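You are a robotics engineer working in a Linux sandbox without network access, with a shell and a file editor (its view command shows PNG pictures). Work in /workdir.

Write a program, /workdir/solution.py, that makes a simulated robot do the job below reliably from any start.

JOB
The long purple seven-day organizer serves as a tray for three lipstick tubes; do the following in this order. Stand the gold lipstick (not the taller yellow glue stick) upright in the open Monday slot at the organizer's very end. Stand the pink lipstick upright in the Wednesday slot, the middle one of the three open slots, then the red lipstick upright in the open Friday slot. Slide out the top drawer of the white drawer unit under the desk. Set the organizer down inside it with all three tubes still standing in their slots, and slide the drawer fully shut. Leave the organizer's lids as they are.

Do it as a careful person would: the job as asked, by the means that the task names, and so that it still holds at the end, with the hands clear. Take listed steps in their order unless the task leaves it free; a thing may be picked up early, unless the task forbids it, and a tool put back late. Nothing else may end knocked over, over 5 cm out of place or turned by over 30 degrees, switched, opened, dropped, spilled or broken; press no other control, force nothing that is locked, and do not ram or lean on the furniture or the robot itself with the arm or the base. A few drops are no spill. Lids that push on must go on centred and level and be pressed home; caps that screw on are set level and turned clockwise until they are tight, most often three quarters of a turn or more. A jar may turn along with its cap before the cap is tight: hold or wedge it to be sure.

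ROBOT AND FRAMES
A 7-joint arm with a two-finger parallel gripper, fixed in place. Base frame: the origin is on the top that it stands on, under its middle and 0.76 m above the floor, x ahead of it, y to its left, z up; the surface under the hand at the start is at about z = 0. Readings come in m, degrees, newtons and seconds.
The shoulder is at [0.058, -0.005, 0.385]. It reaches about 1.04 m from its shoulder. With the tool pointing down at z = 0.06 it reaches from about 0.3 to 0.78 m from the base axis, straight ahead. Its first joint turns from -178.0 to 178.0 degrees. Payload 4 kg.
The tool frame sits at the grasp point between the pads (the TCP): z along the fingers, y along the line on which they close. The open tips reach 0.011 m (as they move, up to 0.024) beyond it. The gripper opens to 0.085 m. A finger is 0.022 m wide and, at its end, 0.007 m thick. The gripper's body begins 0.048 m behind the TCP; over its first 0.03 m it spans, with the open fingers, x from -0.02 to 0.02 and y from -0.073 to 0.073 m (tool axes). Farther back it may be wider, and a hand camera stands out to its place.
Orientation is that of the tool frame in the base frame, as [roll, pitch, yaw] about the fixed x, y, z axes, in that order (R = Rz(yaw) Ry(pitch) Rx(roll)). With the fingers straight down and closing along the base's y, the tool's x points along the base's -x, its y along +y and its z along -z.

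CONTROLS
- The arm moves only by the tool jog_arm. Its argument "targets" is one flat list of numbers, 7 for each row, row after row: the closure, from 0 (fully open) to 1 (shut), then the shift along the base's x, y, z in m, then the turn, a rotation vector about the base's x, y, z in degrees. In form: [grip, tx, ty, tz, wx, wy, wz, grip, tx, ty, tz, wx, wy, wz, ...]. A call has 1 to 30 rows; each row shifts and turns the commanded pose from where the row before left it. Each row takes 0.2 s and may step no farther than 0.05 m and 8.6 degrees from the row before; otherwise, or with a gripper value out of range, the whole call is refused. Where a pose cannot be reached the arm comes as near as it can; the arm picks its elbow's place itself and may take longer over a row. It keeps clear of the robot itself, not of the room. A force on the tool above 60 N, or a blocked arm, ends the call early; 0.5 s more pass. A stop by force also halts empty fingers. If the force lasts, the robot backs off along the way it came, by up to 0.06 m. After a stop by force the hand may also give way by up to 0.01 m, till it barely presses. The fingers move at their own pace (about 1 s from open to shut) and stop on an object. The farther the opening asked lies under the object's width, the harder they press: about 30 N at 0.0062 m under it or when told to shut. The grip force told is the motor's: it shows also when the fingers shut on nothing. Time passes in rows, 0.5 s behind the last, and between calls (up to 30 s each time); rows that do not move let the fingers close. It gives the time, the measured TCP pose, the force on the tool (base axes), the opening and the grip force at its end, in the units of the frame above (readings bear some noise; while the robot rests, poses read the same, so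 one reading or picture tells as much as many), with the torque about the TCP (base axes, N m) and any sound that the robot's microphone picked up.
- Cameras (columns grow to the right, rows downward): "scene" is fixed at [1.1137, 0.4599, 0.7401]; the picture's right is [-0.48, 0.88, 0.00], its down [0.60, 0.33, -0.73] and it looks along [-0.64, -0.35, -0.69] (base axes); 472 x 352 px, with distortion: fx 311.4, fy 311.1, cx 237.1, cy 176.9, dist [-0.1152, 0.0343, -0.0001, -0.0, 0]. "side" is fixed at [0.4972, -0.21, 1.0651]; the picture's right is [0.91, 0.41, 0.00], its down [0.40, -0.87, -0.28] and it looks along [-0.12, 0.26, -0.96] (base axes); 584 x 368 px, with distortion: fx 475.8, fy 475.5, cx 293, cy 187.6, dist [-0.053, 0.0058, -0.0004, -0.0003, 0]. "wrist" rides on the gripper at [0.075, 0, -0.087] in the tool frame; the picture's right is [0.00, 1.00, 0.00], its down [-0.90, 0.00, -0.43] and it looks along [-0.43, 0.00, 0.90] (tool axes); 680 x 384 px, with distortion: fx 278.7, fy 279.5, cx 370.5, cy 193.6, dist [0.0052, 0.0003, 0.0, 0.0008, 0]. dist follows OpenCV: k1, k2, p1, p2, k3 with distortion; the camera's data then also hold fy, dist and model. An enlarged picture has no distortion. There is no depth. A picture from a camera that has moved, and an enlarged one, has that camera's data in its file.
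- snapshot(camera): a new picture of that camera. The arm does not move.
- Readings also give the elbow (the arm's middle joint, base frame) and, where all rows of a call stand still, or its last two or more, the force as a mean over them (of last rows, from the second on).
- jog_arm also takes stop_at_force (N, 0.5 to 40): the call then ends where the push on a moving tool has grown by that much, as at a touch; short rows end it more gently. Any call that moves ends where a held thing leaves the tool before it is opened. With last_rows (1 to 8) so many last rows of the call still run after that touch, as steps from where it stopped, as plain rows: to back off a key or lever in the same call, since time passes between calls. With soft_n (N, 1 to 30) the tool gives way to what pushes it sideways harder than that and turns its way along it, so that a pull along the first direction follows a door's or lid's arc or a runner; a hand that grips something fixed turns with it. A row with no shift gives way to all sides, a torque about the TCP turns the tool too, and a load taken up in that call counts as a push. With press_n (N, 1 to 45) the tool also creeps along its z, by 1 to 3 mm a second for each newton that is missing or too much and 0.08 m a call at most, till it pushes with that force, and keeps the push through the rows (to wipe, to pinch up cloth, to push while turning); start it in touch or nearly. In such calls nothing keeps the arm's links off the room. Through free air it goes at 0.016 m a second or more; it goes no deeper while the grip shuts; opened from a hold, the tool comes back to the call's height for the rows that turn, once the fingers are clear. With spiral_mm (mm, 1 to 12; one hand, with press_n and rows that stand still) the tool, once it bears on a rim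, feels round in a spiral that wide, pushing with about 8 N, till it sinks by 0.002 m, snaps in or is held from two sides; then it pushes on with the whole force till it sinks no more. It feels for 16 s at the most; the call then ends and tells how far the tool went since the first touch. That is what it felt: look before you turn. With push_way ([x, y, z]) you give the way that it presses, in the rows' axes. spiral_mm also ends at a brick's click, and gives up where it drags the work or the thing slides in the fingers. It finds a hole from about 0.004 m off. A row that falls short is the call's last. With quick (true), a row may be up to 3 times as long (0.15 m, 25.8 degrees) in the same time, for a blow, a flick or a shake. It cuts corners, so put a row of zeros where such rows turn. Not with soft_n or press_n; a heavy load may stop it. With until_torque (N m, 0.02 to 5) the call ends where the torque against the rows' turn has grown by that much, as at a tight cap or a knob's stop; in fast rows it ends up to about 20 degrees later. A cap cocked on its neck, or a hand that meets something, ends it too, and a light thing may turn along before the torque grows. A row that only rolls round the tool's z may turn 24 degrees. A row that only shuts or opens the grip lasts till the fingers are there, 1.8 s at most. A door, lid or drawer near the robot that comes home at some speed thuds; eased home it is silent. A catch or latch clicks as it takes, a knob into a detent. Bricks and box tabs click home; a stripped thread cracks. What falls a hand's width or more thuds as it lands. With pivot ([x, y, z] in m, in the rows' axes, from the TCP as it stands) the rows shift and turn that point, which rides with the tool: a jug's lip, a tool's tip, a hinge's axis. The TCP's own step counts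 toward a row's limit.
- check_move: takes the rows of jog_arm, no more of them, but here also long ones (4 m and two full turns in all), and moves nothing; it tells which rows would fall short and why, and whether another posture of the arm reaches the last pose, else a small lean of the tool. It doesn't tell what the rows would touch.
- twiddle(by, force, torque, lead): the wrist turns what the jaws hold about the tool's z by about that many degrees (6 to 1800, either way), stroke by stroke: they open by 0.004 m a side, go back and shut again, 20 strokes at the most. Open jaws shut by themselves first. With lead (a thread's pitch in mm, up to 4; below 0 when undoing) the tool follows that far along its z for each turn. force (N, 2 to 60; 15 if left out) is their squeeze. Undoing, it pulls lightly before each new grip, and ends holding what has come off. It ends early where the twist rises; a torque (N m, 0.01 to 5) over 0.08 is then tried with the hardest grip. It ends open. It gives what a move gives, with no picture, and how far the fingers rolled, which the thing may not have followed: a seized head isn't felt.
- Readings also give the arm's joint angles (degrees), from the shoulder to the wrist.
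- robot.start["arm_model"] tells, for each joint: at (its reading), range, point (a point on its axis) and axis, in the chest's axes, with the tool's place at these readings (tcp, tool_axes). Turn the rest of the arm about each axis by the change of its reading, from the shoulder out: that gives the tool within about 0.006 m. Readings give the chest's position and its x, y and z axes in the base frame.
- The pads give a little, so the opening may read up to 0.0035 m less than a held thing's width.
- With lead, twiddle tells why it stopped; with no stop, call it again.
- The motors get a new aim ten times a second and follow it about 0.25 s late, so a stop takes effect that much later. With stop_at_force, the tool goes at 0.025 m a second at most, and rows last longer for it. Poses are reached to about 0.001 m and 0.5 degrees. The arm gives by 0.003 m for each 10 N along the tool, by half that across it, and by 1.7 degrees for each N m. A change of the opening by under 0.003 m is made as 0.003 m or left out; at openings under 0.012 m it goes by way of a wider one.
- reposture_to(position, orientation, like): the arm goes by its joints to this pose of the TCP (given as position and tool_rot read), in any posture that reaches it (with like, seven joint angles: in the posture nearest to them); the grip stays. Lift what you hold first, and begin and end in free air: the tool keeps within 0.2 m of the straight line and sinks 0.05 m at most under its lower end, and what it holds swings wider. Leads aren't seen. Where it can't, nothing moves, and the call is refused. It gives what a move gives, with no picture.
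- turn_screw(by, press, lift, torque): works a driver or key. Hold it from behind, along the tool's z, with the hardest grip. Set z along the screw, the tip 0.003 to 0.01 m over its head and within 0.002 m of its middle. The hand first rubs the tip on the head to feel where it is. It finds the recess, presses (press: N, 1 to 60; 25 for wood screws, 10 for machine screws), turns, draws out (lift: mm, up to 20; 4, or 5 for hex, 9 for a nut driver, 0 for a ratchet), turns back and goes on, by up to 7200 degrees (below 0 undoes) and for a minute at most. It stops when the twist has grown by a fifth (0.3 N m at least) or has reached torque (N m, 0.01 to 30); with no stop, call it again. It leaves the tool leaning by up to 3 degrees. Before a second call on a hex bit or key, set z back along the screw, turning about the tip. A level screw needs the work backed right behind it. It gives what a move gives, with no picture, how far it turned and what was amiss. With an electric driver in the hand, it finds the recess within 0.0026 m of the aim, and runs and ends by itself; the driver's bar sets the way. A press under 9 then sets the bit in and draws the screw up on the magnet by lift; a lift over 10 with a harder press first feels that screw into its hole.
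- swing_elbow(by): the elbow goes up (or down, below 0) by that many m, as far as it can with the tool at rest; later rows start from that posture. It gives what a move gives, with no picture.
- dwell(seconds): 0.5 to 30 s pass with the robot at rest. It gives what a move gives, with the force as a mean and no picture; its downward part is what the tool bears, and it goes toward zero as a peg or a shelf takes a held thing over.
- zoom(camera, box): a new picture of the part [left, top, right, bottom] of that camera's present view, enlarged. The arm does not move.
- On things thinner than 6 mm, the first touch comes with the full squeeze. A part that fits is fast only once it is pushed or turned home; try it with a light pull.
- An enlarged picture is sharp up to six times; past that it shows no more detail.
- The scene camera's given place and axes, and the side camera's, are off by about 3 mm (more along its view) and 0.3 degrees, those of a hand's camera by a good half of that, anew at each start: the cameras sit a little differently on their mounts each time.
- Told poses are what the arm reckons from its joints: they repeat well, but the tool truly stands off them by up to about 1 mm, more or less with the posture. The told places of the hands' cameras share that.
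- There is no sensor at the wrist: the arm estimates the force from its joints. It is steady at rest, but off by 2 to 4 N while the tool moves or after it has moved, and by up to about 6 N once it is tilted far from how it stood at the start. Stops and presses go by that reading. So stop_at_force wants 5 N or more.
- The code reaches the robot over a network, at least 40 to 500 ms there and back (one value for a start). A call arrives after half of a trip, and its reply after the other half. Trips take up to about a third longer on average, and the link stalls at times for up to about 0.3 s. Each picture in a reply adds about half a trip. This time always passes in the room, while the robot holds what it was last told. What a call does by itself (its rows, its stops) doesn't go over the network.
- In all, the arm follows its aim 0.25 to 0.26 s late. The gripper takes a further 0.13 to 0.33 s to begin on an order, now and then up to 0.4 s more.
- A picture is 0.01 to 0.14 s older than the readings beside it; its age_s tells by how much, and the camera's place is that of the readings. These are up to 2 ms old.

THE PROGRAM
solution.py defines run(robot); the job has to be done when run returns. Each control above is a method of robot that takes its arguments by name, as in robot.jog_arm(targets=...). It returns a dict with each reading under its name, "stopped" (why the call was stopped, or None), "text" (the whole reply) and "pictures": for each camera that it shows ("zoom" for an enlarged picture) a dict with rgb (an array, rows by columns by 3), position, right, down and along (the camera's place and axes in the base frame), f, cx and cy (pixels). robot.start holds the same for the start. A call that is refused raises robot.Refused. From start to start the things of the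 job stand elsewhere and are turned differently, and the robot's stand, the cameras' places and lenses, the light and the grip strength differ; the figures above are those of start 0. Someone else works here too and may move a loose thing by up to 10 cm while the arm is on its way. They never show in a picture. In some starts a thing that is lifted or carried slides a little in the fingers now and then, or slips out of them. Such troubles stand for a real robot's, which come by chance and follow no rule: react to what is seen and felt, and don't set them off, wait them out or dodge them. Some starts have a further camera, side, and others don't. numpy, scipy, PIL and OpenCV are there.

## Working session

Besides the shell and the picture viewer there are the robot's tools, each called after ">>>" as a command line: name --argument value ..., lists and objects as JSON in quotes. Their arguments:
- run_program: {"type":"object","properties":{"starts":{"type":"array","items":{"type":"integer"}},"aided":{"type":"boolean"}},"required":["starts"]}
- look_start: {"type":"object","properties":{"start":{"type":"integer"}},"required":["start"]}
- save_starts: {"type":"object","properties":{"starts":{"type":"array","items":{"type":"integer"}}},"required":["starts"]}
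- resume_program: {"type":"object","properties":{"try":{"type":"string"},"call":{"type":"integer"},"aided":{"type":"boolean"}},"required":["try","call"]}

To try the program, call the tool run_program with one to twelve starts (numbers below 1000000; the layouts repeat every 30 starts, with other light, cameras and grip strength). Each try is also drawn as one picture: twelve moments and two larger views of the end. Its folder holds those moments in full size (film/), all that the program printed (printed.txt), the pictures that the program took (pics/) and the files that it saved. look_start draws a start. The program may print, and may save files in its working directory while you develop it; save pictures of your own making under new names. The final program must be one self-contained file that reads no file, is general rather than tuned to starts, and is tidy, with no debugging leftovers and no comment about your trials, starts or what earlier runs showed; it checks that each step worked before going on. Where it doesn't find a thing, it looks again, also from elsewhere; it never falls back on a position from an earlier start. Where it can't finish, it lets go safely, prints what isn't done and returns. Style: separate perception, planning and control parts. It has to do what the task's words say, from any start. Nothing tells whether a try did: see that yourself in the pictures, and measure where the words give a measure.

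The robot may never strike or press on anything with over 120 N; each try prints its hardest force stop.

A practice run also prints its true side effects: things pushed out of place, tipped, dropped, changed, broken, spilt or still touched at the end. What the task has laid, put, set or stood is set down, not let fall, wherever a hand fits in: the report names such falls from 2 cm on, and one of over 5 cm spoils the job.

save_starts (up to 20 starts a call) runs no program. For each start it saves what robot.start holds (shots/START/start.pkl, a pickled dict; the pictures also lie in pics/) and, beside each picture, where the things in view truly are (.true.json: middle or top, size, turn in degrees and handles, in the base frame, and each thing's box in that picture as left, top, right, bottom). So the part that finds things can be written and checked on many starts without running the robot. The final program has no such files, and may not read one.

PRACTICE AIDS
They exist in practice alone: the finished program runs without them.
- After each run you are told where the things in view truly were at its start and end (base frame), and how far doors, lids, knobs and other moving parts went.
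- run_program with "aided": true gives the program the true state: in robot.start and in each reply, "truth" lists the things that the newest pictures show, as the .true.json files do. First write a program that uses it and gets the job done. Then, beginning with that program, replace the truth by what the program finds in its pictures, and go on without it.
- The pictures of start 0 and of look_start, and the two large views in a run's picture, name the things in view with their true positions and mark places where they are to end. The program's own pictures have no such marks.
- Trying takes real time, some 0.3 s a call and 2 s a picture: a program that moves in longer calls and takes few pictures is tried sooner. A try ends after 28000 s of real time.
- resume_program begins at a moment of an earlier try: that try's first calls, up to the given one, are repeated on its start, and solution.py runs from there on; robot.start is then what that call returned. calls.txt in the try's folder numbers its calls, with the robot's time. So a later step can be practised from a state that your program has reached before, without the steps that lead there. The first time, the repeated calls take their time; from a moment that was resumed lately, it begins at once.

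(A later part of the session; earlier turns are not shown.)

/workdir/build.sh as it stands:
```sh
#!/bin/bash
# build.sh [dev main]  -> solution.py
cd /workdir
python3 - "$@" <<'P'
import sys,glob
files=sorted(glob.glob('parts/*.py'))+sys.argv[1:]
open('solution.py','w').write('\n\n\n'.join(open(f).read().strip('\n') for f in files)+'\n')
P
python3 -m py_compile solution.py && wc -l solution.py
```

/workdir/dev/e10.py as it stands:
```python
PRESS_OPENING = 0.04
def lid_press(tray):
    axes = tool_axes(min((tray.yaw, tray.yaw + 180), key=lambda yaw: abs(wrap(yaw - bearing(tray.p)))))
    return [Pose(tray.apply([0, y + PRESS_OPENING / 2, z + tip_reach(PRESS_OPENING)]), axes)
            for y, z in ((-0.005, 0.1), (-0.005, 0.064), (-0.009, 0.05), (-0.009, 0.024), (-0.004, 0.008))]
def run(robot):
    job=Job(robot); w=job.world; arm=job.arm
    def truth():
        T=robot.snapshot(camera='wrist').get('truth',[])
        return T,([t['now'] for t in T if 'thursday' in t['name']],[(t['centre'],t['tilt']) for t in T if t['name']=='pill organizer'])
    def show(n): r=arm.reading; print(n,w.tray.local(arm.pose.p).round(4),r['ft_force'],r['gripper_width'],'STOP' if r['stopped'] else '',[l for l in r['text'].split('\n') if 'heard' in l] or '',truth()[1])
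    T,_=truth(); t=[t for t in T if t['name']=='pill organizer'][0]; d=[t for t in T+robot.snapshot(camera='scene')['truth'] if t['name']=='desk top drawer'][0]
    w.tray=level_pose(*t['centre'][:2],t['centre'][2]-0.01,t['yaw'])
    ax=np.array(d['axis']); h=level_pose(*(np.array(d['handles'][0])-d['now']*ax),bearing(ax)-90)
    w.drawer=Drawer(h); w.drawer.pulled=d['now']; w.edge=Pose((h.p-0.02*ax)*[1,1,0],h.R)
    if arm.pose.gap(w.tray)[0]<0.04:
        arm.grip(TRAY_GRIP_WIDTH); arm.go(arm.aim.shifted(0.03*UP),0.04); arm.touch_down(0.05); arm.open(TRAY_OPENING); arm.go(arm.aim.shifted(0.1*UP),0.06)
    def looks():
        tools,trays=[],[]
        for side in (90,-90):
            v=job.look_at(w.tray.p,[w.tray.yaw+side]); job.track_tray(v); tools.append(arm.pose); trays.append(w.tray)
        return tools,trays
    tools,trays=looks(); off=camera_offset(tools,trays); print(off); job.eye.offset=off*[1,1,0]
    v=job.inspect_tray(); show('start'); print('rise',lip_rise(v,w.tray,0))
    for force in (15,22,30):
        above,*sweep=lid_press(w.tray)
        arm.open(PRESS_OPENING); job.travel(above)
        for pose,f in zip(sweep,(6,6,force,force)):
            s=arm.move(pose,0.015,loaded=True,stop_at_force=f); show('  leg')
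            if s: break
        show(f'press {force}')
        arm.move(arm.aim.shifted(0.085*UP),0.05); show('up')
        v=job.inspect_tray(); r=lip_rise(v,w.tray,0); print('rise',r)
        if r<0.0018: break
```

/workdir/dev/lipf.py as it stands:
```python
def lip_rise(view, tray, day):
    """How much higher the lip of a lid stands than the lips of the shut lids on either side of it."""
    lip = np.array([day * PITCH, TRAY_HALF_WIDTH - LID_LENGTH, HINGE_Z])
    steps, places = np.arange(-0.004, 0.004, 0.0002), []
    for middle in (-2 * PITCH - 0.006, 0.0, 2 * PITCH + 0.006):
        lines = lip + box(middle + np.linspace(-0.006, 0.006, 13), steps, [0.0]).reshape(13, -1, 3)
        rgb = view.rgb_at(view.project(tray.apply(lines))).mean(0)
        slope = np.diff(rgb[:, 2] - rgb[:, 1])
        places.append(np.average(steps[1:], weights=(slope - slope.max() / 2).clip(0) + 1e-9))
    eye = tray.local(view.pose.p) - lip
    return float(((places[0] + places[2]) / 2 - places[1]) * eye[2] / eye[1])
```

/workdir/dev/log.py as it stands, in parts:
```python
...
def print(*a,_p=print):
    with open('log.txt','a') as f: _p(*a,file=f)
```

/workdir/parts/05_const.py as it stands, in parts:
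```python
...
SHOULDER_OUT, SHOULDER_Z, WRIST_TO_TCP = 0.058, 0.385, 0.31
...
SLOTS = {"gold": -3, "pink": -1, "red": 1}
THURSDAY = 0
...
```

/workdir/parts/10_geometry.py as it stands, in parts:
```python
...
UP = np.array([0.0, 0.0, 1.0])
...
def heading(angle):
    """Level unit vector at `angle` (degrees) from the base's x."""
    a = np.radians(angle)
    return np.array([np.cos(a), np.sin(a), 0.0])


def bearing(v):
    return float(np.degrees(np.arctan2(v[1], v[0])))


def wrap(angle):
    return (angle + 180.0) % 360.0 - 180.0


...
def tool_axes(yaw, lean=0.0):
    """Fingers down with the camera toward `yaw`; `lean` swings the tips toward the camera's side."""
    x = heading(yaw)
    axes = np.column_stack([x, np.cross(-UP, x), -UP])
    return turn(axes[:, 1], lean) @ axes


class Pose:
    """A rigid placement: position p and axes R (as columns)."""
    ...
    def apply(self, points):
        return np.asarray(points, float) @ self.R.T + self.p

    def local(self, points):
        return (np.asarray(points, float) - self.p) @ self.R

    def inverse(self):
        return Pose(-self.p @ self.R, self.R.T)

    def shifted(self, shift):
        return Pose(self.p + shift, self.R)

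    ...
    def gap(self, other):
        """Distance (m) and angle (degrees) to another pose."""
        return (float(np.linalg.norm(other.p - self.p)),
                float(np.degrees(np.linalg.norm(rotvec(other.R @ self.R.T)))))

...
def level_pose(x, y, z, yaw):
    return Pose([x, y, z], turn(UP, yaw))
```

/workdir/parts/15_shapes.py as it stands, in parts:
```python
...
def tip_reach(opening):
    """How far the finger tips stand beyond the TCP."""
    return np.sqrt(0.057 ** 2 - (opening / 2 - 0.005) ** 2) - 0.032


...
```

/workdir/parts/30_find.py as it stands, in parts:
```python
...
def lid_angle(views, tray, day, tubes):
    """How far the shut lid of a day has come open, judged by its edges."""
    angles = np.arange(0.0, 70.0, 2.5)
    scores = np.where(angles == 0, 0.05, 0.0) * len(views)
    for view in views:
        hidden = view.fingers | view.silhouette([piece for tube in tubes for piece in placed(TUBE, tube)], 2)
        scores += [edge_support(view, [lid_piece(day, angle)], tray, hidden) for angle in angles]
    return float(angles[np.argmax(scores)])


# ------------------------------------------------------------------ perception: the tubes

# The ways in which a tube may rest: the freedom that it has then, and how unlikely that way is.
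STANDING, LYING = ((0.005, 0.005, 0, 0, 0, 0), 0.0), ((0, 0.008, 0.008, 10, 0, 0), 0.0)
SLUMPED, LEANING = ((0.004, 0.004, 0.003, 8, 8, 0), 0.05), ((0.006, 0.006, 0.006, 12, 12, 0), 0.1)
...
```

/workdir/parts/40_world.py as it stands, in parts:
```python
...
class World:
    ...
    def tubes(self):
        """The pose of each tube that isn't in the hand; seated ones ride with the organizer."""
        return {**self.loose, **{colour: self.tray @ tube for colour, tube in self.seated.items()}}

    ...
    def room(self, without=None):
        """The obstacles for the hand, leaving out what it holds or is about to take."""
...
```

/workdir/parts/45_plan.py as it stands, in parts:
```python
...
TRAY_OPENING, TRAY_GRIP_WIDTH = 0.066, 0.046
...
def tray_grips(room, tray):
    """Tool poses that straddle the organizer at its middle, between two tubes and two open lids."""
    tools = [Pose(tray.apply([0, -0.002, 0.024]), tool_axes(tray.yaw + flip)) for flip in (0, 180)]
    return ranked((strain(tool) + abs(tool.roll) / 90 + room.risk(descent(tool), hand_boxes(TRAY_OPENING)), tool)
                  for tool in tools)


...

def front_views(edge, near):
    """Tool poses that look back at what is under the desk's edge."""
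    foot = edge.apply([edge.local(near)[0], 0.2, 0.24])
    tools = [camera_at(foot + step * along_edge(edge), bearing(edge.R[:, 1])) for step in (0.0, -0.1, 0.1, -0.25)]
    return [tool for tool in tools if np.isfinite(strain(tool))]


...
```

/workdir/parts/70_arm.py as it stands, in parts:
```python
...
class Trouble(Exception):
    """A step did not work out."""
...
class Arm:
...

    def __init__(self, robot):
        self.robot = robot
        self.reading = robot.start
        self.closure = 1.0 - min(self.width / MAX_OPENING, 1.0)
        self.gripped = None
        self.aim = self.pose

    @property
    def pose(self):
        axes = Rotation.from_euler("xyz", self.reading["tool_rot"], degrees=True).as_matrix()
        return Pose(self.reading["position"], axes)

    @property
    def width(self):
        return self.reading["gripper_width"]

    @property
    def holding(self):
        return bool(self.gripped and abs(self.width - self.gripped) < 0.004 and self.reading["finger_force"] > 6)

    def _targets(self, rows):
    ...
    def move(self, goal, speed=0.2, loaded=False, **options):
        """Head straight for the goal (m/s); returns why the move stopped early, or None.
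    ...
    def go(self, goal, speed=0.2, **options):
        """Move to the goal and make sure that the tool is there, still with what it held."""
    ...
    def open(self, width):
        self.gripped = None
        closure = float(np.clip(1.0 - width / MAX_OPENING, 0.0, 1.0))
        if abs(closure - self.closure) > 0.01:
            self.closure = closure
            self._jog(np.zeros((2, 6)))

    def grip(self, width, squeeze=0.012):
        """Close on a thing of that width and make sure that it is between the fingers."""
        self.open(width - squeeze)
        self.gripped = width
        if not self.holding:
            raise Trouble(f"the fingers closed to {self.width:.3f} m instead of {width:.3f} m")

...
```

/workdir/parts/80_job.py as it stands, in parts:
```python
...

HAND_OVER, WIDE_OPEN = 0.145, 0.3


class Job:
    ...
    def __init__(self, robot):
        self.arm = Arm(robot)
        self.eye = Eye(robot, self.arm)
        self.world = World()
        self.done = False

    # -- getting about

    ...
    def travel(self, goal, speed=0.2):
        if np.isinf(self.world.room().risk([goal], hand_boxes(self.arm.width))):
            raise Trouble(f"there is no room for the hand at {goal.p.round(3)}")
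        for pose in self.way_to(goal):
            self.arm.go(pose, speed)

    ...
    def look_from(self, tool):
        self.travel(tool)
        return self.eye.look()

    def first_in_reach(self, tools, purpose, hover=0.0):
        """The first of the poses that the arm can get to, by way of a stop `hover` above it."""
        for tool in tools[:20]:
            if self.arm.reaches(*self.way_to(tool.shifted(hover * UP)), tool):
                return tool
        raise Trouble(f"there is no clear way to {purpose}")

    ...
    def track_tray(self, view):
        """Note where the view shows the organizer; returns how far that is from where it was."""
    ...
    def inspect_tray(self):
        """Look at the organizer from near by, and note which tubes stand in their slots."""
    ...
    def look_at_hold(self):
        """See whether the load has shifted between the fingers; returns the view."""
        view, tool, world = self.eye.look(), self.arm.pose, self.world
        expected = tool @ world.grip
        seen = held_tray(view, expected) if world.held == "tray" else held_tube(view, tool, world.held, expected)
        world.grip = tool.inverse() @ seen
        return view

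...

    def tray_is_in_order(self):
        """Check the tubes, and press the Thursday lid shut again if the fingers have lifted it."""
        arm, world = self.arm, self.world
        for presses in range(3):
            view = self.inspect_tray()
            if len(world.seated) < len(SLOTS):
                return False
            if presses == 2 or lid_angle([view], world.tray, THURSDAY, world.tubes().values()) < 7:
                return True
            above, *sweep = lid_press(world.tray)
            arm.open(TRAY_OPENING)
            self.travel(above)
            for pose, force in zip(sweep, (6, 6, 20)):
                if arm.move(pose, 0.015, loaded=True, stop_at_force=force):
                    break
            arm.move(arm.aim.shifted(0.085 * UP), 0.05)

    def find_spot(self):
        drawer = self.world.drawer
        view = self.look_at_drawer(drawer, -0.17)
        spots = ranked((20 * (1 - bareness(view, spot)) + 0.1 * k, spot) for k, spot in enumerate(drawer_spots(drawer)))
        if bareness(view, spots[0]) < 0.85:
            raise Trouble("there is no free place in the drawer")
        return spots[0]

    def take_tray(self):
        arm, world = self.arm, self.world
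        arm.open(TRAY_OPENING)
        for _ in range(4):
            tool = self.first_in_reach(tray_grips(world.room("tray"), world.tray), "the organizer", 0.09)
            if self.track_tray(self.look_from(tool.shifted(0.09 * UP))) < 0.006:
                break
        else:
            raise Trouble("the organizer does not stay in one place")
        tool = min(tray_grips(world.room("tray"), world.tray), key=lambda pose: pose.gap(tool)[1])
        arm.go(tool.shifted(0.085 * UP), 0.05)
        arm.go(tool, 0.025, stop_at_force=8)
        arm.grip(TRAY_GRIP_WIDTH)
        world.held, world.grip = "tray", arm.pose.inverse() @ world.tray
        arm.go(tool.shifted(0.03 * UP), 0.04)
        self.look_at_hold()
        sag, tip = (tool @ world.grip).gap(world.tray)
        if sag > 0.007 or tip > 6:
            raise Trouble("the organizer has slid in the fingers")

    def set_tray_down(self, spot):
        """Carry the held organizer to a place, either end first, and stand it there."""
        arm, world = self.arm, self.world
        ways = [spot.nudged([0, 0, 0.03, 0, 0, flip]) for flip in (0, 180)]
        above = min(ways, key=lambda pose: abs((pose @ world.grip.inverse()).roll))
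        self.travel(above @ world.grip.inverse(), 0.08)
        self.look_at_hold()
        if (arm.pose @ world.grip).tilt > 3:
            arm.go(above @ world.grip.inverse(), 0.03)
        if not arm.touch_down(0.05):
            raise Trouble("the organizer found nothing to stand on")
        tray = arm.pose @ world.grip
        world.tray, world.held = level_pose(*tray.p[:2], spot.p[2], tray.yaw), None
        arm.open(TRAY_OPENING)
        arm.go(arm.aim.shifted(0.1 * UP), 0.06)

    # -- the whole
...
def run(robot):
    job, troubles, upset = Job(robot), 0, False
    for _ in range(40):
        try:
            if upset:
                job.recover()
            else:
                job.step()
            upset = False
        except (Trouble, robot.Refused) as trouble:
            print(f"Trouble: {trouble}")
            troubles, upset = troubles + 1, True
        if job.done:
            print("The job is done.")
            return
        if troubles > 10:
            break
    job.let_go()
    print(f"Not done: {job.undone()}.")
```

>>> resume_program --try "041_start906" --call 173 --aided true

```text
start 906: the program ran to its end; ended at 374 s after 64 calls; force stops 0; side effects: none; picture: runs/050_start906/film.png
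truly, at the start (base frame, m): lipstick middle [0.49, -0.05, 0.033], turned 0.0 degrees; pill organizer Monday cell top [0.763, 0.122, 0.004], turned -108.0 degrees; lipstick middle [0.65, -0.06, 0.033], turned 0.0 degrees; pill organizer Wednesday cell top [0.744, 0.063, 0.004], turned -108.0 degrees; lipstick middle [0.47, 0.04, 0.033], turned 0.0 degrees; pill organizer Friday cell top [0.726, 0.003, 0.004], turned -108.0 degrees; desk top drawer middle [0.765, -0.13, -0.171], slid to 0.0 (shut 0.0, open 0.447); pill organizer middle [0.735, 0.033, 0.01], turned -108.0 degrees; lipstick cap middle [0.47, 0.04, 0.052], turned 0.0 degrees; lipstick cap middle [0.49, -0.05, 0.052], turned 0.0 degrees
truly, at the end (base frame, m): lipstick middle [0.762, 0.251, -0.169], turned -135.0 degrees; pill organizer Monday cell top [0.766, 0.253, -0.202], turned 178.0 degrees; lipstick middle [0.705, 0.254, -0.169], turned -59.0 degrees; pill organizer Wednesday cell top [0.704, 0.255, -0.202], turned 178.0 degrees; lipstick middle [0.642, 0.256, -0.169], turned -89.0 degrees; pill organizer Friday cell top [0.642, 0.257, -0.202], turned 178.0 degrees; desk top drawer middle [0.765, 0.169, -0.171], slid to 0.2995 (shut 0.0, open 0.447); pill organizer middle [0.673, 0.256, -0.196], turned 178.0 degrees; desk pedestal drawer1 top [0.765, 0.107, -0.206], turned 180.0 degrees; lipstick cap middle [0.642, 0.256, -0.151], turned -89.0 degrees; lipstick cap middle [0.705, 0.254, -0.151], turned -59.0 degrees; pill organizer friday lid middle [0.641, 0.223, -0.167], turned to 125.0 degrees (shut 0.0, open 125.0); pill organizer wednesday lid middle [0.703, 0.221, -0.167], turned to 125.0 degrees (shut 0.0, open 125.0); pill organizer thursday lid middle [0.673, 0.259, -0.182],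 turned to 5.2 degrees (shut 0.0, open 125.0); lipstick cap middle [0.762, 0.251, -0.151], turned -135.0 degrees; pill organizer saturday lid middle [0.611, 0.261, -0.184], turned to -0.0 degrees (shut 0.0, open 125.0)
truly, parts that move: desk top drawer slides from 0 (shut) to 447 (open) mm: 0 at the start, 0 to 299.6 on the way, 299.5 at the end; pill organizer friday lid turns from 0 (shut) to 125 (open) degrees: 125 at the start, 125 to 125 on the way, 125 at the end; pill organizer wednesday lid turns from 0 (shut) to 125 (open) degrees: 125 at the start, 125 to 125 on the way, 125 at the end; pill organizer thursday lid turns from 0 (shut) to 125 (open) degrees: 5.2 at the start, 3.9 to 5.2 on the way, 5.2 at the end; pill organizer saturday lid turns from 0 (shut) to 125 (open) degrees: -0 at the start, -0 to -0 on the way, -0 at the end; pill organizer tuesday lid turns from 0 (shut) to 125 (open) degrees: -0 at the start, -0 to -0 on the way, -0 at the end
[ 0.00100282 -0.00223156  0.20578268]
start [0.0024 0.0087 0.1535] [1.2, -0.8, 0.2] 0.0655   ([5.2], [([0.665, 0.269, -0.196], 0)])
rise 0.005912127988415741
  leg [0.001  0.0151 0.0864] [1.6, -0.7, 0.8] 0.0396   ([5.2], [([0.665, 0.269, -0.196], 0)])
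  leg [0.0009 0.011  0.0726] [0.1, -0.9, 0.5] 0.0396   ([5.2], [([0.665, 0.269, -0.196], 0)])
  leg [0.0005 0.0111 0.048 ] [0.3, -1.0, 3.9] 0.0396   ([4.9], [([0.665, 0.269, -0.196], 0)])
  leg [-0.0064  0.0124  0.0427] [0.2, -0.8, 1.2] 0.0511 STOP  ([4.9], [([0.671, 0.27, -0.196], 0)])
press 15 [-0.0064  0.0124  0.0427] [0.2, -0.8, 1.2] 0.0511 STOP  ([4.8], [([0.671, 0.269, -0.196], 0)])
up [-0.006   0.0127  0.1264] [0.8, -0.4, -0.5] 0.04   ([5.2], [([0.671, 0.269, -0.196], 0)])
rise 0.006132026913250279
  leg [0.0003 0.0148 0.0874] [-0.9, -0.4, -0.5] 0.04   ([5.2], [([0.671, 0.269, -0.196], 0)])
  leg [-0.0002  0.011   0.0732] [-0.1, 0.7, 2.2] 0.04   ([5.2], [([0.671, 0.269, -0.196], 0)])
  leg [-0.0004  0.0109  0.0476] [0.1, 0.7, 2.2] 0.04   ([5.1], [([0.671, 0.269, -0.196], 0)])
  leg [-0.0058  0.0072  0.0431] [0.1, 4.0, 14.6] 0.0425   ([3.9], [([0.677, 0.262, -0.197], 0)])
press 22 [-0.0058  0.0072  0.0431] [0.1, 4.0, 14.6] 0.0425   ([4.1], [([0.676, 0.26, -0.197], 0)])
up [-0.0009  0.0151  0.0604] [1.1, -0.9, 0.2] 0.0396 STOP  ([5.2], [([0.672, 0.26, -0.196], 0)])
rise 0.004615831174990451
  leg [-0.0006  0.0151  0.0877] [0.1, -0.4, -1.0] 0.0396   ([5.2], [([0.672, 0.26, -0.196], 0)])
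  leg [-0.0005  0.0104  0.0738] [0.3, 0.2, 1.4] 0.0396   ([5.2], [([0.672, 0.26, -0.196], 0)])
  leg [-0.0008  0.0104  0.0481] [1.3, 1.3, 0.1] 0.0396   ([5.2], [([0.672, 0.26, -0.196], 0)])
  leg [-0.0072  0.0087  0.0432] [-0.7, 3.2, 13.3] 0.0419   ([4.0], [([0.678, 0.25, -0.196], 0)])
press 30 [-0.0072  0.0087  0.0432] [-0.7, 3.2, 13.3] 0.0419   ([4.0], [([0.678, 0.25, -0.197], 0)])
up [-0.0027  0.016   0.0477] [0.4, -0.8, 3.0] 0.0317 STOP  ([5.0], [([0.673, 0.255, -0.196], 0)])
rise 0.005023663425664037
```

```bash
cd /workdir && python3 - <<'P'
s=open('dev/e10.py').read()
head=s[s.index('def run'):s.index("    for force in (15,22,30)")]
open('dev/e11.py','w').write(head+'''    for squeeze in (0.004,0.012):
        arm.open(TRAY_OPENING)
        tool=tray_grips(w.room("tray"),w.tray)[0].shifted(0.009*UP)
        job.travel(tool.shifted(0.08*UP)); arm.go(tool,0.025,stop_at_force=8)
        arm.grip(TRAY_GRIP_WIDTH,squeeze); show('gripped'); print(arm.reading['finger_force'])
        way=-UP-0.5*heading(bearing(tool.p))
        for k in range(9):
            s=arm.move(arm.aim.shifted(0.005*way),0.015,loaded=True); show(f'  leg {k}')
            if s or arm.reading['ft_force'][2]>45 or w.tray.local(arm.pose.p)[2]<0.025: break
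        arm.move(arm.pose,0.02); show('eased')
        arm.open(TRAY_OPENING); show('open')
        arm.move(arm.aim.shifted(0.085*UP),0.05); show('up')
        v=job.inspect_tray(); r=lip_rise(v,w.tray,0); print('rise',r)
        if r<0.0018: break
''')
P
./build.sh dev/lipf.py dev/e11.py dev/wrap.py
```

```text
1867 solution.py
```

>>> resume_program --try "041_start906" --call 173 --aided true

```text
start 906: the program ran to its end; ended at 372 s after 70 calls; force stops 0; side effects: none; picture: runs/051_start906/film.png
truly, at the start (base frame, m): lipstick middle [0.49, -0.05, 0.033], turned 0.0 degrees; pill organizer Monday cell top [0.763, 0.122, 0.004], turned -108.0 degrees; lipstick middle [0.65, -0.06, 0.033], turned 0.0 degrees; pill organizer Wednesday cell top [0.744, 0.063, 0.004], turned -108.0 degrees; lipstick middle [0.47, 0.04, 0.033], turned 0.0 degrees; pill organizer Friday cell top [0.726, 0.003, 0.004], turned -108.0 degrees; desk top drawer middle [0.765, -0.13, -0.171], slid to 0.0 (shut 0.0, open 0.447); pill organizer middle [0.735, 0.033, 0.01], turned -108.0 degrees; lipstick cap middle [0.47, 0.04, 0.052], turned 0.0 degrees; lipstick cap middle [0.49, -0.05, 0.052], turned 0.0 degrees
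truly, at the end (base frame, m): lipstick middle [0.754, 0.265, -0.169], turned -133.0 degrees; pill organizer Monday cell top [0.758, 0.267, -0.202], turned 180.0 degrees; lipstick middle [0.697, 0.267, -0.169], turned -57.0 degrees; pill organizer Wednesday cell top [0.696, 0.267, -0.202], turned 180.0 degrees; lipstick middle [0.634, 0.266, -0.169], turned -87.0 degrees; pill organizer Friday cell top [0.634, 0.267, -0.202], turned 180.0 degrees; desk top drawer middle [0.765, 0.169, -0.171], slid to 0.2996 (shut 0.0, open 0.447); pill organizer middle [0.665, 0.267, -0.196], turned 180.0 degrees; desk pedestal drawer1 top [0.765, 0.107, -0.206], turned 180.0 degrees; lipstick cap middle [0.634, 0.266, -0.151], turned -87.0 degrees; lipstick cap middle [0.697, 0.267, -0.151], turned -57.0 degrees; pill organizer friday lid middle [0.634, 0.233, -0.167], turned to 125.0 degrees (shut 0.0, open 125.0); pill organizer wednesday lid middle [0.696, 0.233, -0.167], turned to 125.0 degrees (shut 0.0, open 125.0); pill organizer thursday lid middle [0.665, 0.27, -0.184], turned to -0.0 degrees (shut 0.0, open 125.0); lipstick cap middle [0.754, 0.265, -0.151], turned -133.0 degrees; pill organizer saturday lid middle [0.603, 0.27, -0.184], turned to -0.0 degrees (shut 0.0, open 125.0)
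truly, parts that move: desk top drawer slides from 0 (shut) to 447 (open) mm: 0 at the start, 0 to 299.6 on the way, 299.6 at the end; pill organizer friday lid turns from 0 (shut) to 125 (open) degrees: 125 at the start, 125 to 125 on the way, 125 at the end; pill organizer wednesday lid turns from 0 (shut) to 125 (open) degrees: 125 at the start, 125 to 125 on the way, 125 at the end; pill organizer thursday lid turns from 0 (shut) to 125 (open) degrees: 5.2 at the start, -0 to 5.2 on the way, -0 at the end; pill organizer saturday lid turns from 0 (shut) to 125 (open) degrees: -0 at the start, -0 to -0 on the way, -0 at the end; pill organizer tuesday lid turns from 0 (shut) to 125 (open) degrees: -0 at the start, -0 to -0 on the way, -0 at the end; pill organizer sunday lid turns from 0 (shut) to 125 (open) degrees: -0 at the start, -0 to -0 on the way, -0 at the end
[ 0.00054472 -0.00201008  0.20578335]
start [0.0019 0.0096 0.1533] [1.2, -1.3, 0.6] 0.0655   ([5.2], [([0.665, 0.269, -0.196], 0)])
rise 0.006058691750103104
gripped [-0.0003 -0.0017  0.0325] [0.3, -1.0, 0.9] 0.0461   ([5.0], [([0.665, 0.269, -0.196], 0)])
17.8
  leg 0 [-0.0005 -0.0018  0.0324] [-0.6, -1.9, 7.4] 0.0461   ([4.9], [([0.665, 0.269, -0.196], 0)])
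  leg 1 [-0.0005 -0.0019  0.0323] [0.0, -2.0, 13.6] 0.0461   ([4.8], [([0.665, 0.269, -0.197], 0)])
  leg 2 [-0.0002 -0.002   0.0318] [-1.1, -1.6, 18.8] 0.0455   ([4.3], [([0.665, 0.269, -0.197], 0)])
  leg 3 [-0.0005 -0.0021  0.0297] [-0.2, -1.8, 21.0] 0.0461   ([3.9], [([0.666, 0.269, -0.197], 0)])
  leg 4 [-0.0003 -0.0018  0.0257] [2.3, -0.5, 20.7] 0.0455   ([3.9], [([0.666, 0.269, -0.197], 0)])
  leg 5 [ 0.0003 -0.0018  0.0221] [3.7, 1.3, 22.1] 0.0455   ([3.8], [([0.665, 0.269, -0.197], 0)])
eased [ 0.0008 -0.0018  0.0219] [0.0, -0.4, 2.4] 0.0455   ([4.1], [([0.665, 0.269, -0.196], 0)])
open [ 0.0009 -0.0015  0.0219] [0.4, 0.0, 1.3] 0.0661   ([5.2], [([0.665, 0.268, -0.196], 0)])
up [ 0.0007 -0.0018  0.1066] [0.9, -0.9, -0.8] 0.0661   ([5.2], [([0.665, 0.268, -0.196], 0)])
rise 0.0057239455298790124
gripped [-0.0002 -0.002   0.0326] [-0.3, -0.5, -0.3] 0.0455   ([5.0], [([0.665, 0.268, -0.196], 0)])
30.7
  leg 0 [-0.0001 -0.0021  0.0325] [-1.2, -1.1, 8.0] 0.0461   ([4.9], [([0.665, 0.268, -0.196], 0)])
  leg 1 [-0.0002 -0.0021  0.0325] [-0.5, -1.0, 11.5] 0.0461   ([4.8], [([0.665, 0.268, -0.197], 0)])
  leg 2 [-0.0002 -0.0021  0.0324] [-0.1, -1.2, 18.4] 0.0461   ([4.7], [([0.665, 0.268, -0.197], 0)])
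  leg 3 [-0.0002 -0.0022  0.0322] [-2.3, -2.6, 25.4] 0.0461   ([4.3], [([0.665, 0.268, -0.197], 0)])
  leg 4 [-0.0002 -0.0024  0.0313] [-3.7, -2.3, 30.1] 0.0455   ([3.6], [([0.665, 0.268, -0.197], 0)])
  leg 5 [-0.0004 -0.0022  0.0279] [0.1, -1.4, 31.9] 0.0455  ['heard: click'] ([-0.0], [([0.665, 0.268, -0.197], 0)])
  leg 6 [-0.0002 -0.0023  0.0254] [1.5, -0.1, 35.1] 0.0455   ([-0.0], [([0.665, 0.268, -0.197], 0)])
  leg 7 [-0.     -0.0023  0.0229] [1.9, 0.6, 36.4] 0.0455   ([-0.0], [([0.665, 0.268, -0.197], 0)])
eased [-0.0004 -0.0019  0.0233] [0.4, -0.1, 0.4] 0.0455   ([-0.0], [([0.665, 0.267, -0.196], 0)])
open [-0.     -0.0021  0.0234] [-0.1, -0.4, -0.7] 0.0661   ([-0.0], [([0.665, 0.267, -0.196], 0)])
up [ 1.000e-04 -2.200e-03  1.083e-01] [0.0, 0.0, 0.1] 0.0661   ([-0.0], [([0.665, 0.267, -0.196], 0)])
rise 0.0004117469263018048
```

```bash
cd /workdir && python3 - <<'P'
import re
def sub(path, old, new):
    s=open(path).read(); assert s.count(old)==1,(path,old,s.count(old)); open(path,'w').write(s.replace(old,new))
sub('parts/30_find.py','''    return float(angles[np.argmax(scores)])


# ------------------------------------------------------------------ perception: the tubes''','''    return float(angles[np.argmax(scores)])


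'''+open('dev/lipf.py').read().strip('\n')+'''


# ------------------------------------------------------------------ perception: the tubes''')
s=open('parts/45_plan.py').read()
old=s[s.index('def lid_press'):s.index('def front_views')]
sub('parts/45_plan.py',old,'''def lid_sweep(tray):
    """Waypoints on which one open finger's tip sweeps the Thursday lid down onto its catch."""
    axes = tool_axes(min((tray.yaw, tray.yaw + 180), key=lambda yaw: abs(wrap(yaw - bearing(tray.p)))))
    return [Pose(tray.apply([0, y + TRAY_OPENING / 2, z + tip_reach(TRAY_OPENING)]), axes)
            for y, z in ((-0.005, 0.1), (-0.005, 0.064), (-0.009, 0.05), (-0.009, 0.02))]


def pushing_way(point):
    """The way to aim for a push straight down, since the arm yields outward as well as up."""
    return -UP - 0.6 * (SHOULDER_Z - point[2]) / (np.hypot(*point[:2]) - SHOULDER_OUT) * heading(bearing(point))


''')
s=open('parts/80_job.py').read()
old=s[s.index('    def tray_is_in_order'):s.index('    def find_spot')]
sub('parts/80_job.py',old,'')
old=s[s.index('    def take_tray'):s.index('    def set_tray_down')]
sub('parts/80_job.py',old,'''    def grip_tray(self, higher=0.0):
        """Close the fingers on the organizer's middle, following it if it has been moved; returns the pose."""
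        arm, world = self.arm, self.world
        arm.open(TRAY_OPENING)
        for _ in range(4):
            tool = self.first_in_reach(tray_grips(world.room("tray"), world.tray), "the organizer", 0.09)
            if self.track_tray(self.look_from(tool.shifted(0.09 * UP))) < 0.006:
                break
        else:
            raise Trouble("the organizer does not stay in one place")
        tool = min(tray_grips(world.room("tray"), world.tray), key=lambda pose: pose.gap(tool)[1])
        arm.go(tool.shifted(0.085 * UP), 0.05)
        arm.go(tool.shifted(higher * UP), 0.025, stop_at_force=8)
        arm.grip(TRAY_GRIP_WIDTH)
        world.held, world.grip = "tray", arm.pose.inverse() @ world.tray
        return tool.shifted(higher * UP)

    def release_tray(self):
        self.world.held = None
        self.arm.open(TRAY_OPENING)
        self.arm.go(self.arm.aim.shifted(0.1 * UP), 0.06)

    def take_tray(self):
        tool = self.grip_tray()
        self.arm.go(tool.shifted(0.03 * UP), 0.04)
        self.look_at_hold()
        sag, tip = (tool @ self.world.grip).gap(self.world.tray)
        if sag > 0.007 or tip > 6:
            raise Trouble("the organizer has slid in the fingers")

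''')
sub('parts/80_job.py','''        world.tray, world.held = level_pose(*tray.p[:2], spot.p[2], tray.yaw), None
        arm.open(TRAY_OPENING)
        arm.go(arm.aim.shifted(0.1 * UP), 0.06)
''','''        world.tray = level_pose(*tray.p[:2], spot.p[2], tray.yaw)
        self.release_tray()

    def lower_lid(self):
        arm = self.arm
        above, *sweep = lid_sweep(self.world.tray)
        arm.open(TRAY_OPENING)
        self.travel(above)
        for pose in sweep:
            if arm.move(pose, 0.015, stop_at_force=6):
                break
        arm.move(arm.aim.shifted(0.085 * UP), 0.05)

    def latch_lid(self):
        """Grip the organizer high up and let the fingers slide down it, which draws the lid's lip into its catch."""
        arm, start = self.arm, self.grip_tray(0.009).p
        for _ in range(16):
            arm.move(arm.aim.shifted(0.003 * pushing_way(start)), 0.015, loaded=True)
            if arm.pose.p[2] < start[2] - 0.0065 or arm.push[2] > 42:
                break
        arm.move(arm.pose, 0.02)
        self.release_tray()

    def tray_is_in_order(self):
        """Check the tubes, and shut the Thursday lid again if the fingers have lifted it."""
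        world = self.world
        while True:
            view = self.inspect_tray()
            if len(world.seated) < len(SLOTS):
                return False
            gaping = lid_angle([view], world.tray, THURSDAY, world.tubes().values()) > 11
            self.lid_ajar = gaping or lip_rise(view, world.tray, THURSDAY) > 0.0018
            if not self.lid_ajar or self.lid_repairs == MOST_LID_REPAIRS:
                return True
            self.lid_repairs += 1
            if gaping:
                self.lower_lid()
            else:
                self.latch_lid()
''')
sub('parts/80_job.py','''HAND_OVER, WIDE_OPEN = 0.145, 0.3
''','''HAND_OVER, WIDE_OPEN = 0.145, 0.3
MOST_LID_REPAIRS = 6
''')
sub('parts/80_job.py','''        self.done = False

''','''        self.done, self.lid_ajar, self.lid_repairs = False, False, 0

''')
sub('parts/80_job.py','''            print("The job is done.")
''','''            print("Not done: latching the Thursday lid again." if job.lid_ajar else "The job is done.")
''')
sub('parts/70_arm.py','''    @property
    def holding(self):''','''    @property
    def push(self):
        return np.array(self.reading["ft_force"])

    @property
    def holding(self):''')
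s=open('dev/e10.py').read()
head=s[s.index('def run'):s.index("    v=job.inspect_tray(); show('start')")]
open('dev/e12.py','w').write(head+'''    show('start')
    for name in ('lower_lid','latch_lid','inspect_tray'):
        def wrapf(f,name=name):
            def g():
                r=f(); show(name)
                if name=='inspect_tray': print('  angle',lid_angle([r],w.tray,0,w.tubes().values()),'rise',round(lip_rise(r,w.tray,0),4), w.seated)
                return r
            return g
        setattr(job,name,wrapf(getattr(job,name)))
    print(job.tray_is_in_order(), job.lid_ajar, job.lid_repairs)
    mv=arm.move
    def move(*a,**k):
        s=mv(*a,**k)
        if k.get('loaded'): r=arm.reading; print('   ',w.tray.local(arm.pose.p).round(4),r['ft_force'])
        return s
    arm.move=move
    job.latch_lid(); job.inspect_tray()
''')
P
grep -n "Job\|stowed\|def room" -A0 parts/40_world.py; ./build.sh dev/e12.py dev/wrap.py; cat parts/40_world.py
```

```text
40:    def stowed(self):
--
89:    def room(self, without=None):
1908 solution.py
# ------------------------------------------------------------------ planning: what is known of the work place

def along_edge(edge):
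    """The direction along a front edge that leads away from the robot."""
    return edge.R[:, 0] * np.sign(edge.R[:, 0] @ edge.p)


class Drawer:
    """The top drawer, placed by where its handle is when it is shut."""

    def __init__(self, handle):
        self.shut = handle
        self.along, self.out = along_edge(handle), handle.R[:, 1]
        self.floor = handle.p[2] + DRAWER_FLOOR_Z
        self.pulled = 0.0

    def at(self, along, out, up):
        """A point given from the middle of the handle as it stands now."""
        return self.shut.p + along * self.along + (out + self.pulled) * self.out + up * UP

    def walls(self):
        ends, heights = (-DRAWER_HALF_WIDTH, DRAWER_HALF_WIDTH), (DRAWER_FLOOR_Z, RIM_Z)
        front = box(ends, (-HANDLE_STANDOFF - FRONT_THICKNESS, -HANDLE_STANDOFF), heights)
        sides = [box((end, end * 1.05), (-0.4, -HANDLE_STANDOFF), heights) for end in ends]
        handle = self.shut.shifted(self.pulled * self.out)
        return handle.apply(np.vstack([dotted(wall, 0.015) for wall in [front] + sides]))


class World:
    """Where the things were last seen. `held` is a tube's colour or "tray", `grip` its pose in the tool frame."""

    def __init__(self):
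        self.tray = self.edge = self.drawer = None
        self.held = self.grip = None
        self.loose = {}
        self.seated = {}
        self.clutter = np.zeros((0, 3))

    @property
    def stowed(self):
        return self.tray.p[2] < -0.05

    def tubes(self):
        """The pose of each tube that isn't in the hand; seated ones ride with the organizer."""
        return {**self.loose, **{colour: self.tray @ tube for colour, tube in self.seated.items()}}

    def waiting(self):
        """The colours of the tubes that are still to be stood in their slots, in the job's order."""
        return [colour for colour in SLOTS if colour not in self.seated]

    def forget_tube(self, colour):
        self.loose.pop(colour, None)
        self.seated.pop(colour, None)

    def unseat(self, colour):
        self.loose[colour] = self.tubes()[colour]
        self.seated.pop(colour, None)

    def note_tube(self, colour, tube):
        """Keep a tube's pose, as seated if it stands upright in its slot."""
        self.forget_tube(colour)
        if tube.tilt < 8 and foot_in_slot(self.tray, colour, tube):
            self.seated[colour] = self.tray.inverse() @ tube
        else:
            self.loose[colour] = tube

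    def stands_free(self, tube):
        """Whether a tube simply stands on the desk, away from the organizer."""
        beside = np.any(np.abs(self.tray.local(tube.p)[:2]) > [TRAY_HALF_LENGTH, TRAY_HALF_WIDTH])
        return bool(tube.tilt < 1 and abs(tube.p[2]) < 0.002 and beside)

    def strays(self):
        """The colours of the loose tubes that rest on the organizer."""
        return [colour for colour, tube in self.loose.items()
                if self.tray.local(tube_middle(tube))[2] > 0.018 and not self.stands_free(tube)]

    def levels(self):
        return [0.0] + ([self.drawer.floor] if self.drawer and self.drawer.pulled > 0.1 else [])

    def ground(self, points):
        """The height of what lies under the points: the desk's top, or beyond its edge the lowest level."""
        lowest = self.drawer.floor if self.drawer else FLOOR_Z
        return np.where(self.edge.local(points)[..., 1] < 0, 0.0, lowest) if self.edge else 0.0

    def load(self):
        """Points of what the hand carries, in the tool frame, or None."""
        return self.held and self.grip.apply(TRAY_POINTS if self.held == "tray" else TUBE_POINTS)

    def room(self, without=None):
        """The obstacles for the hand, leaving out what it holds or is about to take."""
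        without = without or self.held
        tubes = self.loose if without == "tray" else self.tubes()
        solid = [tube.apply(TUBE_POINTS) for colour, tube in tubes.items() if colour != without]
        if self.tray and without != "tray":
            solid.append(self.tray.apply(TRAY_POINTS))
        if self.drawer:
            solid.append(self.drawer.walls())
        return Room(np.vstack(solid + [np.zeros((0, 3))]), self.clutter, self.ground)


def hand_boxes(opening, load=None):
    """The hand's boxes in the tool frame, and one more around the points of a load."""
    around_load = [] if load is None else [np.column_stack([load.min(0), load.max(0)])]
    return np.array(finger_boxes(opening) + HAND_BOXES + around_load)


class Room:
    """What the hand keeps clear of: the ground, solid points, and clutter that may or may not be there."""

    def __init__(self, solid, clutter, ground):
        self.solid, self.clutter, self.ground = solid, clutter, ground

    @staticmethod
    def _gaps(tool, boxes, points):
        local = tool.local(points)
        local = local[np.all((local > boxes[..., 0].min(0) - 0.03) & (local < boxes[..., 1].max(0) + 0.03), 1)]
        outside = np.maximum(boxes[:, None, :, 0] - local, local - boxes[:, None, :, 1]).clip(0)
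        return np.sqrt((outside ** 2).sum(2).min(0))

    def risk(self, tools, boxes, margin=0.012):
        """0 if the boxes have the margin to spare in all the poses, infinite if they would touch something."""
        corners = np.vstack([box(*ranges) for ranges in boxes])
        behind_tips = corners[:, 2] < -0.045
        least, crowd = margin, 0
        for tool in tools:
            points = tool.apply(corners)
            heights = points[:, 2] - self.ground(points)
            least = min(self._gaps(tool, boxes, self.solid).min(initial=least), heights[behind_tips].min())
            if least < 0.001 or heights.min() < 0:
                return np.inf
            crowd = max(crowd, np.sum((1 - self._gaps(tool, boxes, self.clutter) / margin).clip(0) ** 2))
        return 6.0 * (1 - least / margin) ** 2 + 1.5 * np.sqrt(crowd)
```

>>> resume_program --try "037_start617" --call 215 --aided true

```text
start 617: the program ran to its end; ended at 479 s after 74 calls; force stops 0; side effects: none; picture: runs/052_start617/film.png
truly, at the start (base frame, m): lipstick middle [0.347, 0.276, 0.033], turned 45.0 degrees; pill organizer Monday cell top [0.294, 0.41, 0.004], turned 53.0 degrees; lipstick middle [0.467, 0.382, 0.033], turned 45.0 degrees; pill organizer Wednesday cell top [0.331, 0.46, 0.004], turned 53.0 degrees; lipstick middle [0.269, 0.325, 0.033], turned 45.0 degrees; pill organizer Friday cell top [0.369, 0.509, 0.004], turned 53.0 degrees; desk top drawer middle [0.598, 0.413, -0.171], slid to 0.0 (shut 0.0, open 0.447); pill organizer middle [0.35, 0.484, 0.01], turned 53.0 degrees; pill organizer monday lid middle [0.267, 0.431, 0.039], turned to 125.0 degrees (shut 0.0, open 125.0); lipstick cap middle [0.269, 0.325, 0.052],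 turned 45.0 degrees
truly, at the end (base frame, m): lipstick middle [0.29, 0.414, 0.037], turned 121.0 degrees; pill organizer Monday cell top [0.294, 0.414, 0.004], turned 53.0 degrees; lipstick middle [0.33, 0.464, 0.037], turned 137.0 degrees; pill organizer Wednesday cell top [0.331, 0.463, 0.004], turned 53.0 degrees; lipstick middle [0.368, 0.514, 0.037], turned 134.0 degrees; pill organizer Friday cell top [0.368, 0.513, 0.004], turned 53.0 degrees; desk top drawer middle [0.386, 0.626, -0.171], slid to 0.3004 (shut 0.0, open 0.447); pill organizer middle [0.349, 0.488, 0.01], turned 53.0 degrees; desk pedestal drawer1 top [0.429, 0.582, -0.206], turned -135.0 degrees; lipstick cap middle [0.33, 0.464, 0.056], turned 137.0 degrees; lipstick cap middle [0.368, 0.514, 0.056], turned 134.0 degrees; pill organizer wednesday lid middle [0.304, 0.484, 0.039], turned to 125.0 degrees (shut 0.0, open 125.0); pill organizer friday lid middle [0.341, 0.533, 0.039], turned to 125.0 degrees (shut 0.0, open 125.0); pill organizer thursday lid middle [0.352, 0.486, 0.022], turned to -0.0 degrees (shut 0.0, open 125.0); lipstick cap middle [0.29, 0.414, 0.056], turned 121.0 degrees; pill organizer tuesday lid middle [0.315, 0.437, 0.022], turned to -0.0 degrees (shut 0.0, open 125.0)
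truly, parts that move: desk top drawer slides from 0 (shut) to 447 (open) mm: 0 at the start, 0 to 300.4 on the way, 300.4 at the end; pill organizer monday lid turns from 0 (shut) to 125 (open) degrees: 125 at the start, 125 to 125 on the way, 125 at the end; pill organizer wednesday lid turns from 0 (shut) to 125 (open) degrees: 125 at the start, 125 to 125 on the way, 125 at the end; pill organizer tuesday lid turns from 0 (shut) to 125 (open) degrees: -0 at the start, -0 to -0 on the way, -0 at the end; pill organizer friday lid turns from 0 (shut) to 125 (open) degrees: 125 at the start, 125 to 125 on the way, 125 at the end; pill organizer thursday lid turns from 0 (shut) to 125 (open) degrees: -0 at the start, -0 to 26.2 on the way, -0 at the end; pill organizer saturday lid turns from 0 (shut) to 125 (open) degrees: -0 at the start, -0 to -0 on the way, -0 at the end; badge press lever turns from 0 (shut) to 21 (open) degrees: -0 at the start, -0 to -0 on the way, -0 at the end
[ 0.00031642 -0.00039348 -0.00300203]
start [-0.0005  0.0109  0.1539] [1.9, 0.0, 0.3] 0.0619   ([26.2], [([0.35, 0.488, 0.01], 0)])
inspect_tray [0.0005 0.0095 0.1527] [1.0, -0.4, 1.5] 0.0619   ([26.2], [([0.35, 0.488, 0.01], 0)])
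  angle 32.5 rise 0.0118 {'gold': <<run_path>.Pose object at 0x7fe38f3a3ad0>, 'pink': <<run_path>.Pose object at 0x7fe38f3a3f50>, 'red': <<run_path>.Pose object at 0x7fe38f3a3950>}
lower_lid [-1.000e-04  2.380e-02  1.226e-01] [0.4, 0.0, -0.6] 0.0661   ([5.1], [([0.35, 0.488, 0.01], 0)])
inspect_tray [1.00e-04 1.05e-02 1.53e-01] [1.0, 0.0, 0.9] 0.0661   ([5.1], [([0.35, 0.488, 0.01], 0)])
  angle 0.0 rise 0.0068 {'gold': <<run_path>.Pose object at 0x7fe38f0f4710>, 'pink': <<run_path>.Pose object at 0x7fe38f0f5fd0>, 'red': <<run_path>.Pose object at 0x7fe38f0f7a70>}
latch_lid [-0.001  -0.0032  0.1268] [2.5, -0.2, -0.1] 0.0661   ([-0.0], [([0.35, 0.488, 0.01], 0)])
inspect_tray [ 0.0009 -0.0114  0.1533] [-0.3, 0.0, 0.5] 0.0661   ([-0.0], [([0.35, 0.488, 0.01], 0)])
  angle 0.0 rise -0.0002 {'gold': <<run_path>.Pose object at 0x7fe38f3a2ff0>, 'pink': <<run_path>.Pose object at 0x7fe38f3a3b90>, 'red': <<run_path>.Pose object at 0x7fe38f3a3e90>}
True False 2
    [ 0.0004 -0.0023  0.0328] [1.8, 1.1, 5.6]
    [ 0.0002 -0.0023  0.0327] [1.4, -0.1, 12.4]
    [ 0.0002 -0.0023  0.0327] [1.3, 1.0, 16.5]
    [ 0.0002 -0.0023  0.0326] [0.7, 0.7, 20.1]
    [ 0.0001 -0.0023  0.0325] [1.2, -0.3, 24.7]
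    [ 0.0002 -0.0024  0.0315] [0.2, -1.5, 27.9]
    [ 0.0002 -0.0024  0.0292] [0.6, 0.6, 28.5]
    [ 0.0003 -0.0021  0.0261] [1.4, 1.3, 27.6]
latch_lid [ 0.0006 -0.0029  0.1262] [0.2, -0.1, -0.2] 0.0661   ([-0.0], [([0.349, 0.488, 0.01], 0)])
inspect_tray [-0.0005 -0.0108  0.1521] [1.9, -0.1, 1.2] 0.0661   ([-0.0], [([0.349, 0.488, 0.01], 0)])
  angle 0.0 rise 0.0001 {'gold': <<run_path>.Pose object at 0x7fe38f3a3f50>, 'pink': <<run_path>.Pose object at 0x7fe38f3a2f90>, 'red': <<run_path>.Pose object at 0x7fe38f3a2ff0>}
```

>>> resume_program --try "041_start906" --call 173 --aided true

```text
start 906: the program ran to its end; ended at 390 s after 69 calls; force stops 0; side effects: none; picture: runs/053_start906/film.png
truly, at the start (base frame, m): lipstick middle [0.49, -0.05, 0.033], turned 0.0 degrees; pill organizer Monday cell top [0.763, 0.122, 0.004], turned -108.0 degrees; lipstick middle [0.65, -0.06, 0.033], turned 0.0 degrees; pill organizer Wednesday cell top [0.744, 0.063, 0.004], turned -108.0 degrees; lipstick middle [0.47, 0.04, 0.033], turned 0.0 degrees; pill organizer Friday cell top [0.726, 0.003, 0.004], turned -108.0 degrees; desk top drawer middle [0.765, -0.13, -0.171], slid to 0.0 (shut 0.0, open 0.447); pill organizer middle [0.735, 0.033, 0.01], turned -108.0 degrees; lipstick cap middle [0.47, 0.04, 0.052], turned 0.0 degrees; lipstick cap middle [0.49, -0.05, 0.052], turned 0.0 degrees
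truly, at the end (base frame, m): lipstick middle [0.758, 0.267, -0.169], turned -132.0 degrees; pill organizer Monday cell top [0.762, 0.269, -0.202], turned -179.0 degrees; lipstick middle [0.701, 0.267, -0.169], turned -56.0 degrees; pill organizer Wednesday cell top [0.7, 0.268, -0.202], turned -179.0 degrees; lipstick middle [0.638, 0.267, -0.169], turned -87.0 degrees; pill organizer Friday cell top [0.638, 0.268, -0.202], turned -179.0 degrees; desk top drawer middle [0.765, 0.169, -0.171], slid to 0.2996 (shut 0.0, open 0.447); pill organizer middle [0.669, 0.268, -0.196], turned -179.0 degrees; desk pedestal drawer1 top [0.765, 0.107, -0.206], turned 180.0 degrees; lipstick cap middle [0.638, 0.267, -0.151], turned -87.0 degrees; lipstick cap middle [0.701, 0.267, -0.151], turned -56.0 degrees; pill organizer friday lid middle [0.638, 0.234, -0.167], turned to 125.0 degrees (shut 0.0, open 125.0); pill organizer wednesday lid middle [0.7, 0.234, -0.167], turned to 125.0 degrees (shut 0.0, open 125.0); pill organizer thursday lid middle [0.669, 0.271, -0.184], turned to -0.0 degrees (shut 0.0, open 125.0); lipstick cap middle [0.758, 0.267, -0.151], turned -132.0 degrees; pill organizer saturday lid middle [0.607, 0.27, -0.184], turned to -0.0 degrees (shut 0.0, open 125.0)
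truly, parts that move: desk top drawer slides from 0 (shut) to 447 (open) mm: 0 at the start, 0 to 299.6 on the way, 299.6 at the end; pill organizer friday lid turns from 0 (shut) to 125 (open) degrees: 125 at the start, 125 to 125 on the way, 125 at the end; pill organizer wednesday lid turns from 0 (shut) to 125 (open) degrees: 125 at the start, 125 to 125 on the way, 125 at the end; pill organizer thursday lid turns from 0 (shut) to 125 (open) degrees: 5.2 at the start, -0 to 5.2 on the way, -0 at the end; pill organizer saturday lid turns from 0 (shut) to 125 (open) degrees: -0 at the start, -0 to -0 on the way, -0 at the end; pill organizer tuesday lid turns from 0 (shut) to 125 (open) degrees: -0 at the start, -0 to -0 on the way, -0 at the end; pill organizer sunday lid turns from 0 (shut) to 125 (open) degrees: -0 at the start, -0 to -0 on the way, -0 at the end
[ 0.0009446  -0.00204083  0.20571008]
start [-0.0042  0.0132  0.1519] [1.8, 0.7, -0.5] 0.0655   ([5.2], [([0.665, 0.269, -0.196], 0)])
inspect_tray [0.0017 0.0089 0.1529] [1.3, -0.1, -0.6] 0.0655   ([5.2], [([0.665, 0.269, -0.196], 0)])
  angle 0.0 rise 0.0051 {'gold': <<run_path>.Pose object at 0x7f280410b770>, 'pink': <<run_path>.Pose object at 0x7f280410bc50>, 'red': <<run_path>.Pose object at 0x7f280410b050>}
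latch_lid [-0.0012 -0.0028  0.1258] [-0.1, 0.2, 0.0] 0.0661   ([0.0], [([0.667, 0.269, -0.196], 0)])
inspect_tray [0.0013 0.0086 0.1514] [1.7, -0.5, 0.1] 0.0661   ([0.0], [([0.667, 0.269, -0.196], 0)])
  angle 0.0 rise 0.0001 {'gold': <<run_path>.Pose object at 0x7f280410b4d0>, 'pink': <<run_path>.Pose object at 0x7f280410bdd0>, 'red': <<run_path>.Pose object at 0x7f280410be30>}
True False 1
    [-0.0009 -0.0021  0.0346] [-0.2, -0.2, 2.1]
    [-0.0008 -0.0021  0.0345] [-1.0, -0.9, 8.3]
    [-0.0008 -0.0021  0.0345] [-1.1, -0.4, 11.3]
    [-0.0008 -0.0022  0.0345] [-1.7, -1.6, 14.0]
    [-0.0009 -0.0022  0.0344] [-2.1, -1.3, 17.6]
    [-0.001  -0.0023  0.0344] [-3.9, -1.8, 22.5]
    [-0.0011 -0.0024  0.0343] [-3.2, -2.0, 26.6]
    [-0.0012 -0.0024  0.0342] [-3.4, -1.8, 30.4]
    [-0.0014 -0.0024  0.0314] [-2.4, -2.5, 31.2]
    [-0.0014 -0.0025  0.0311] [-3.0, -2.0, 33.7]
    [-0.0015 -0.0024  0.0285] [2.0, -0.5, 32.9]
    [-0.0012 -0.0024  0.025 ] [2.7, -0.3, 32.8]
latch_lid [-0.0021 -0.002   0.1263] [-0.5, 0.5, -0.1] 0.0661   ([-0.0], [([0.669, 0.268, -0.196], 0)])
inspect_tray [0.0024 0.0088 0.1513] [0.9, -1.3, 1.2] 0.0661   ([-0.0], [([0.669, 0.268, -0.196], 0)])
  angle 0.0 rise -0.0001 {'gold': <<run_path>.Pose object at 0x7f280410bbf0>, 'pink': <<run_path>.Pose object at 0x7f280410b5f0>, 'red': <<run_path>.Pose object at 0x7f280410b8f0>}
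```

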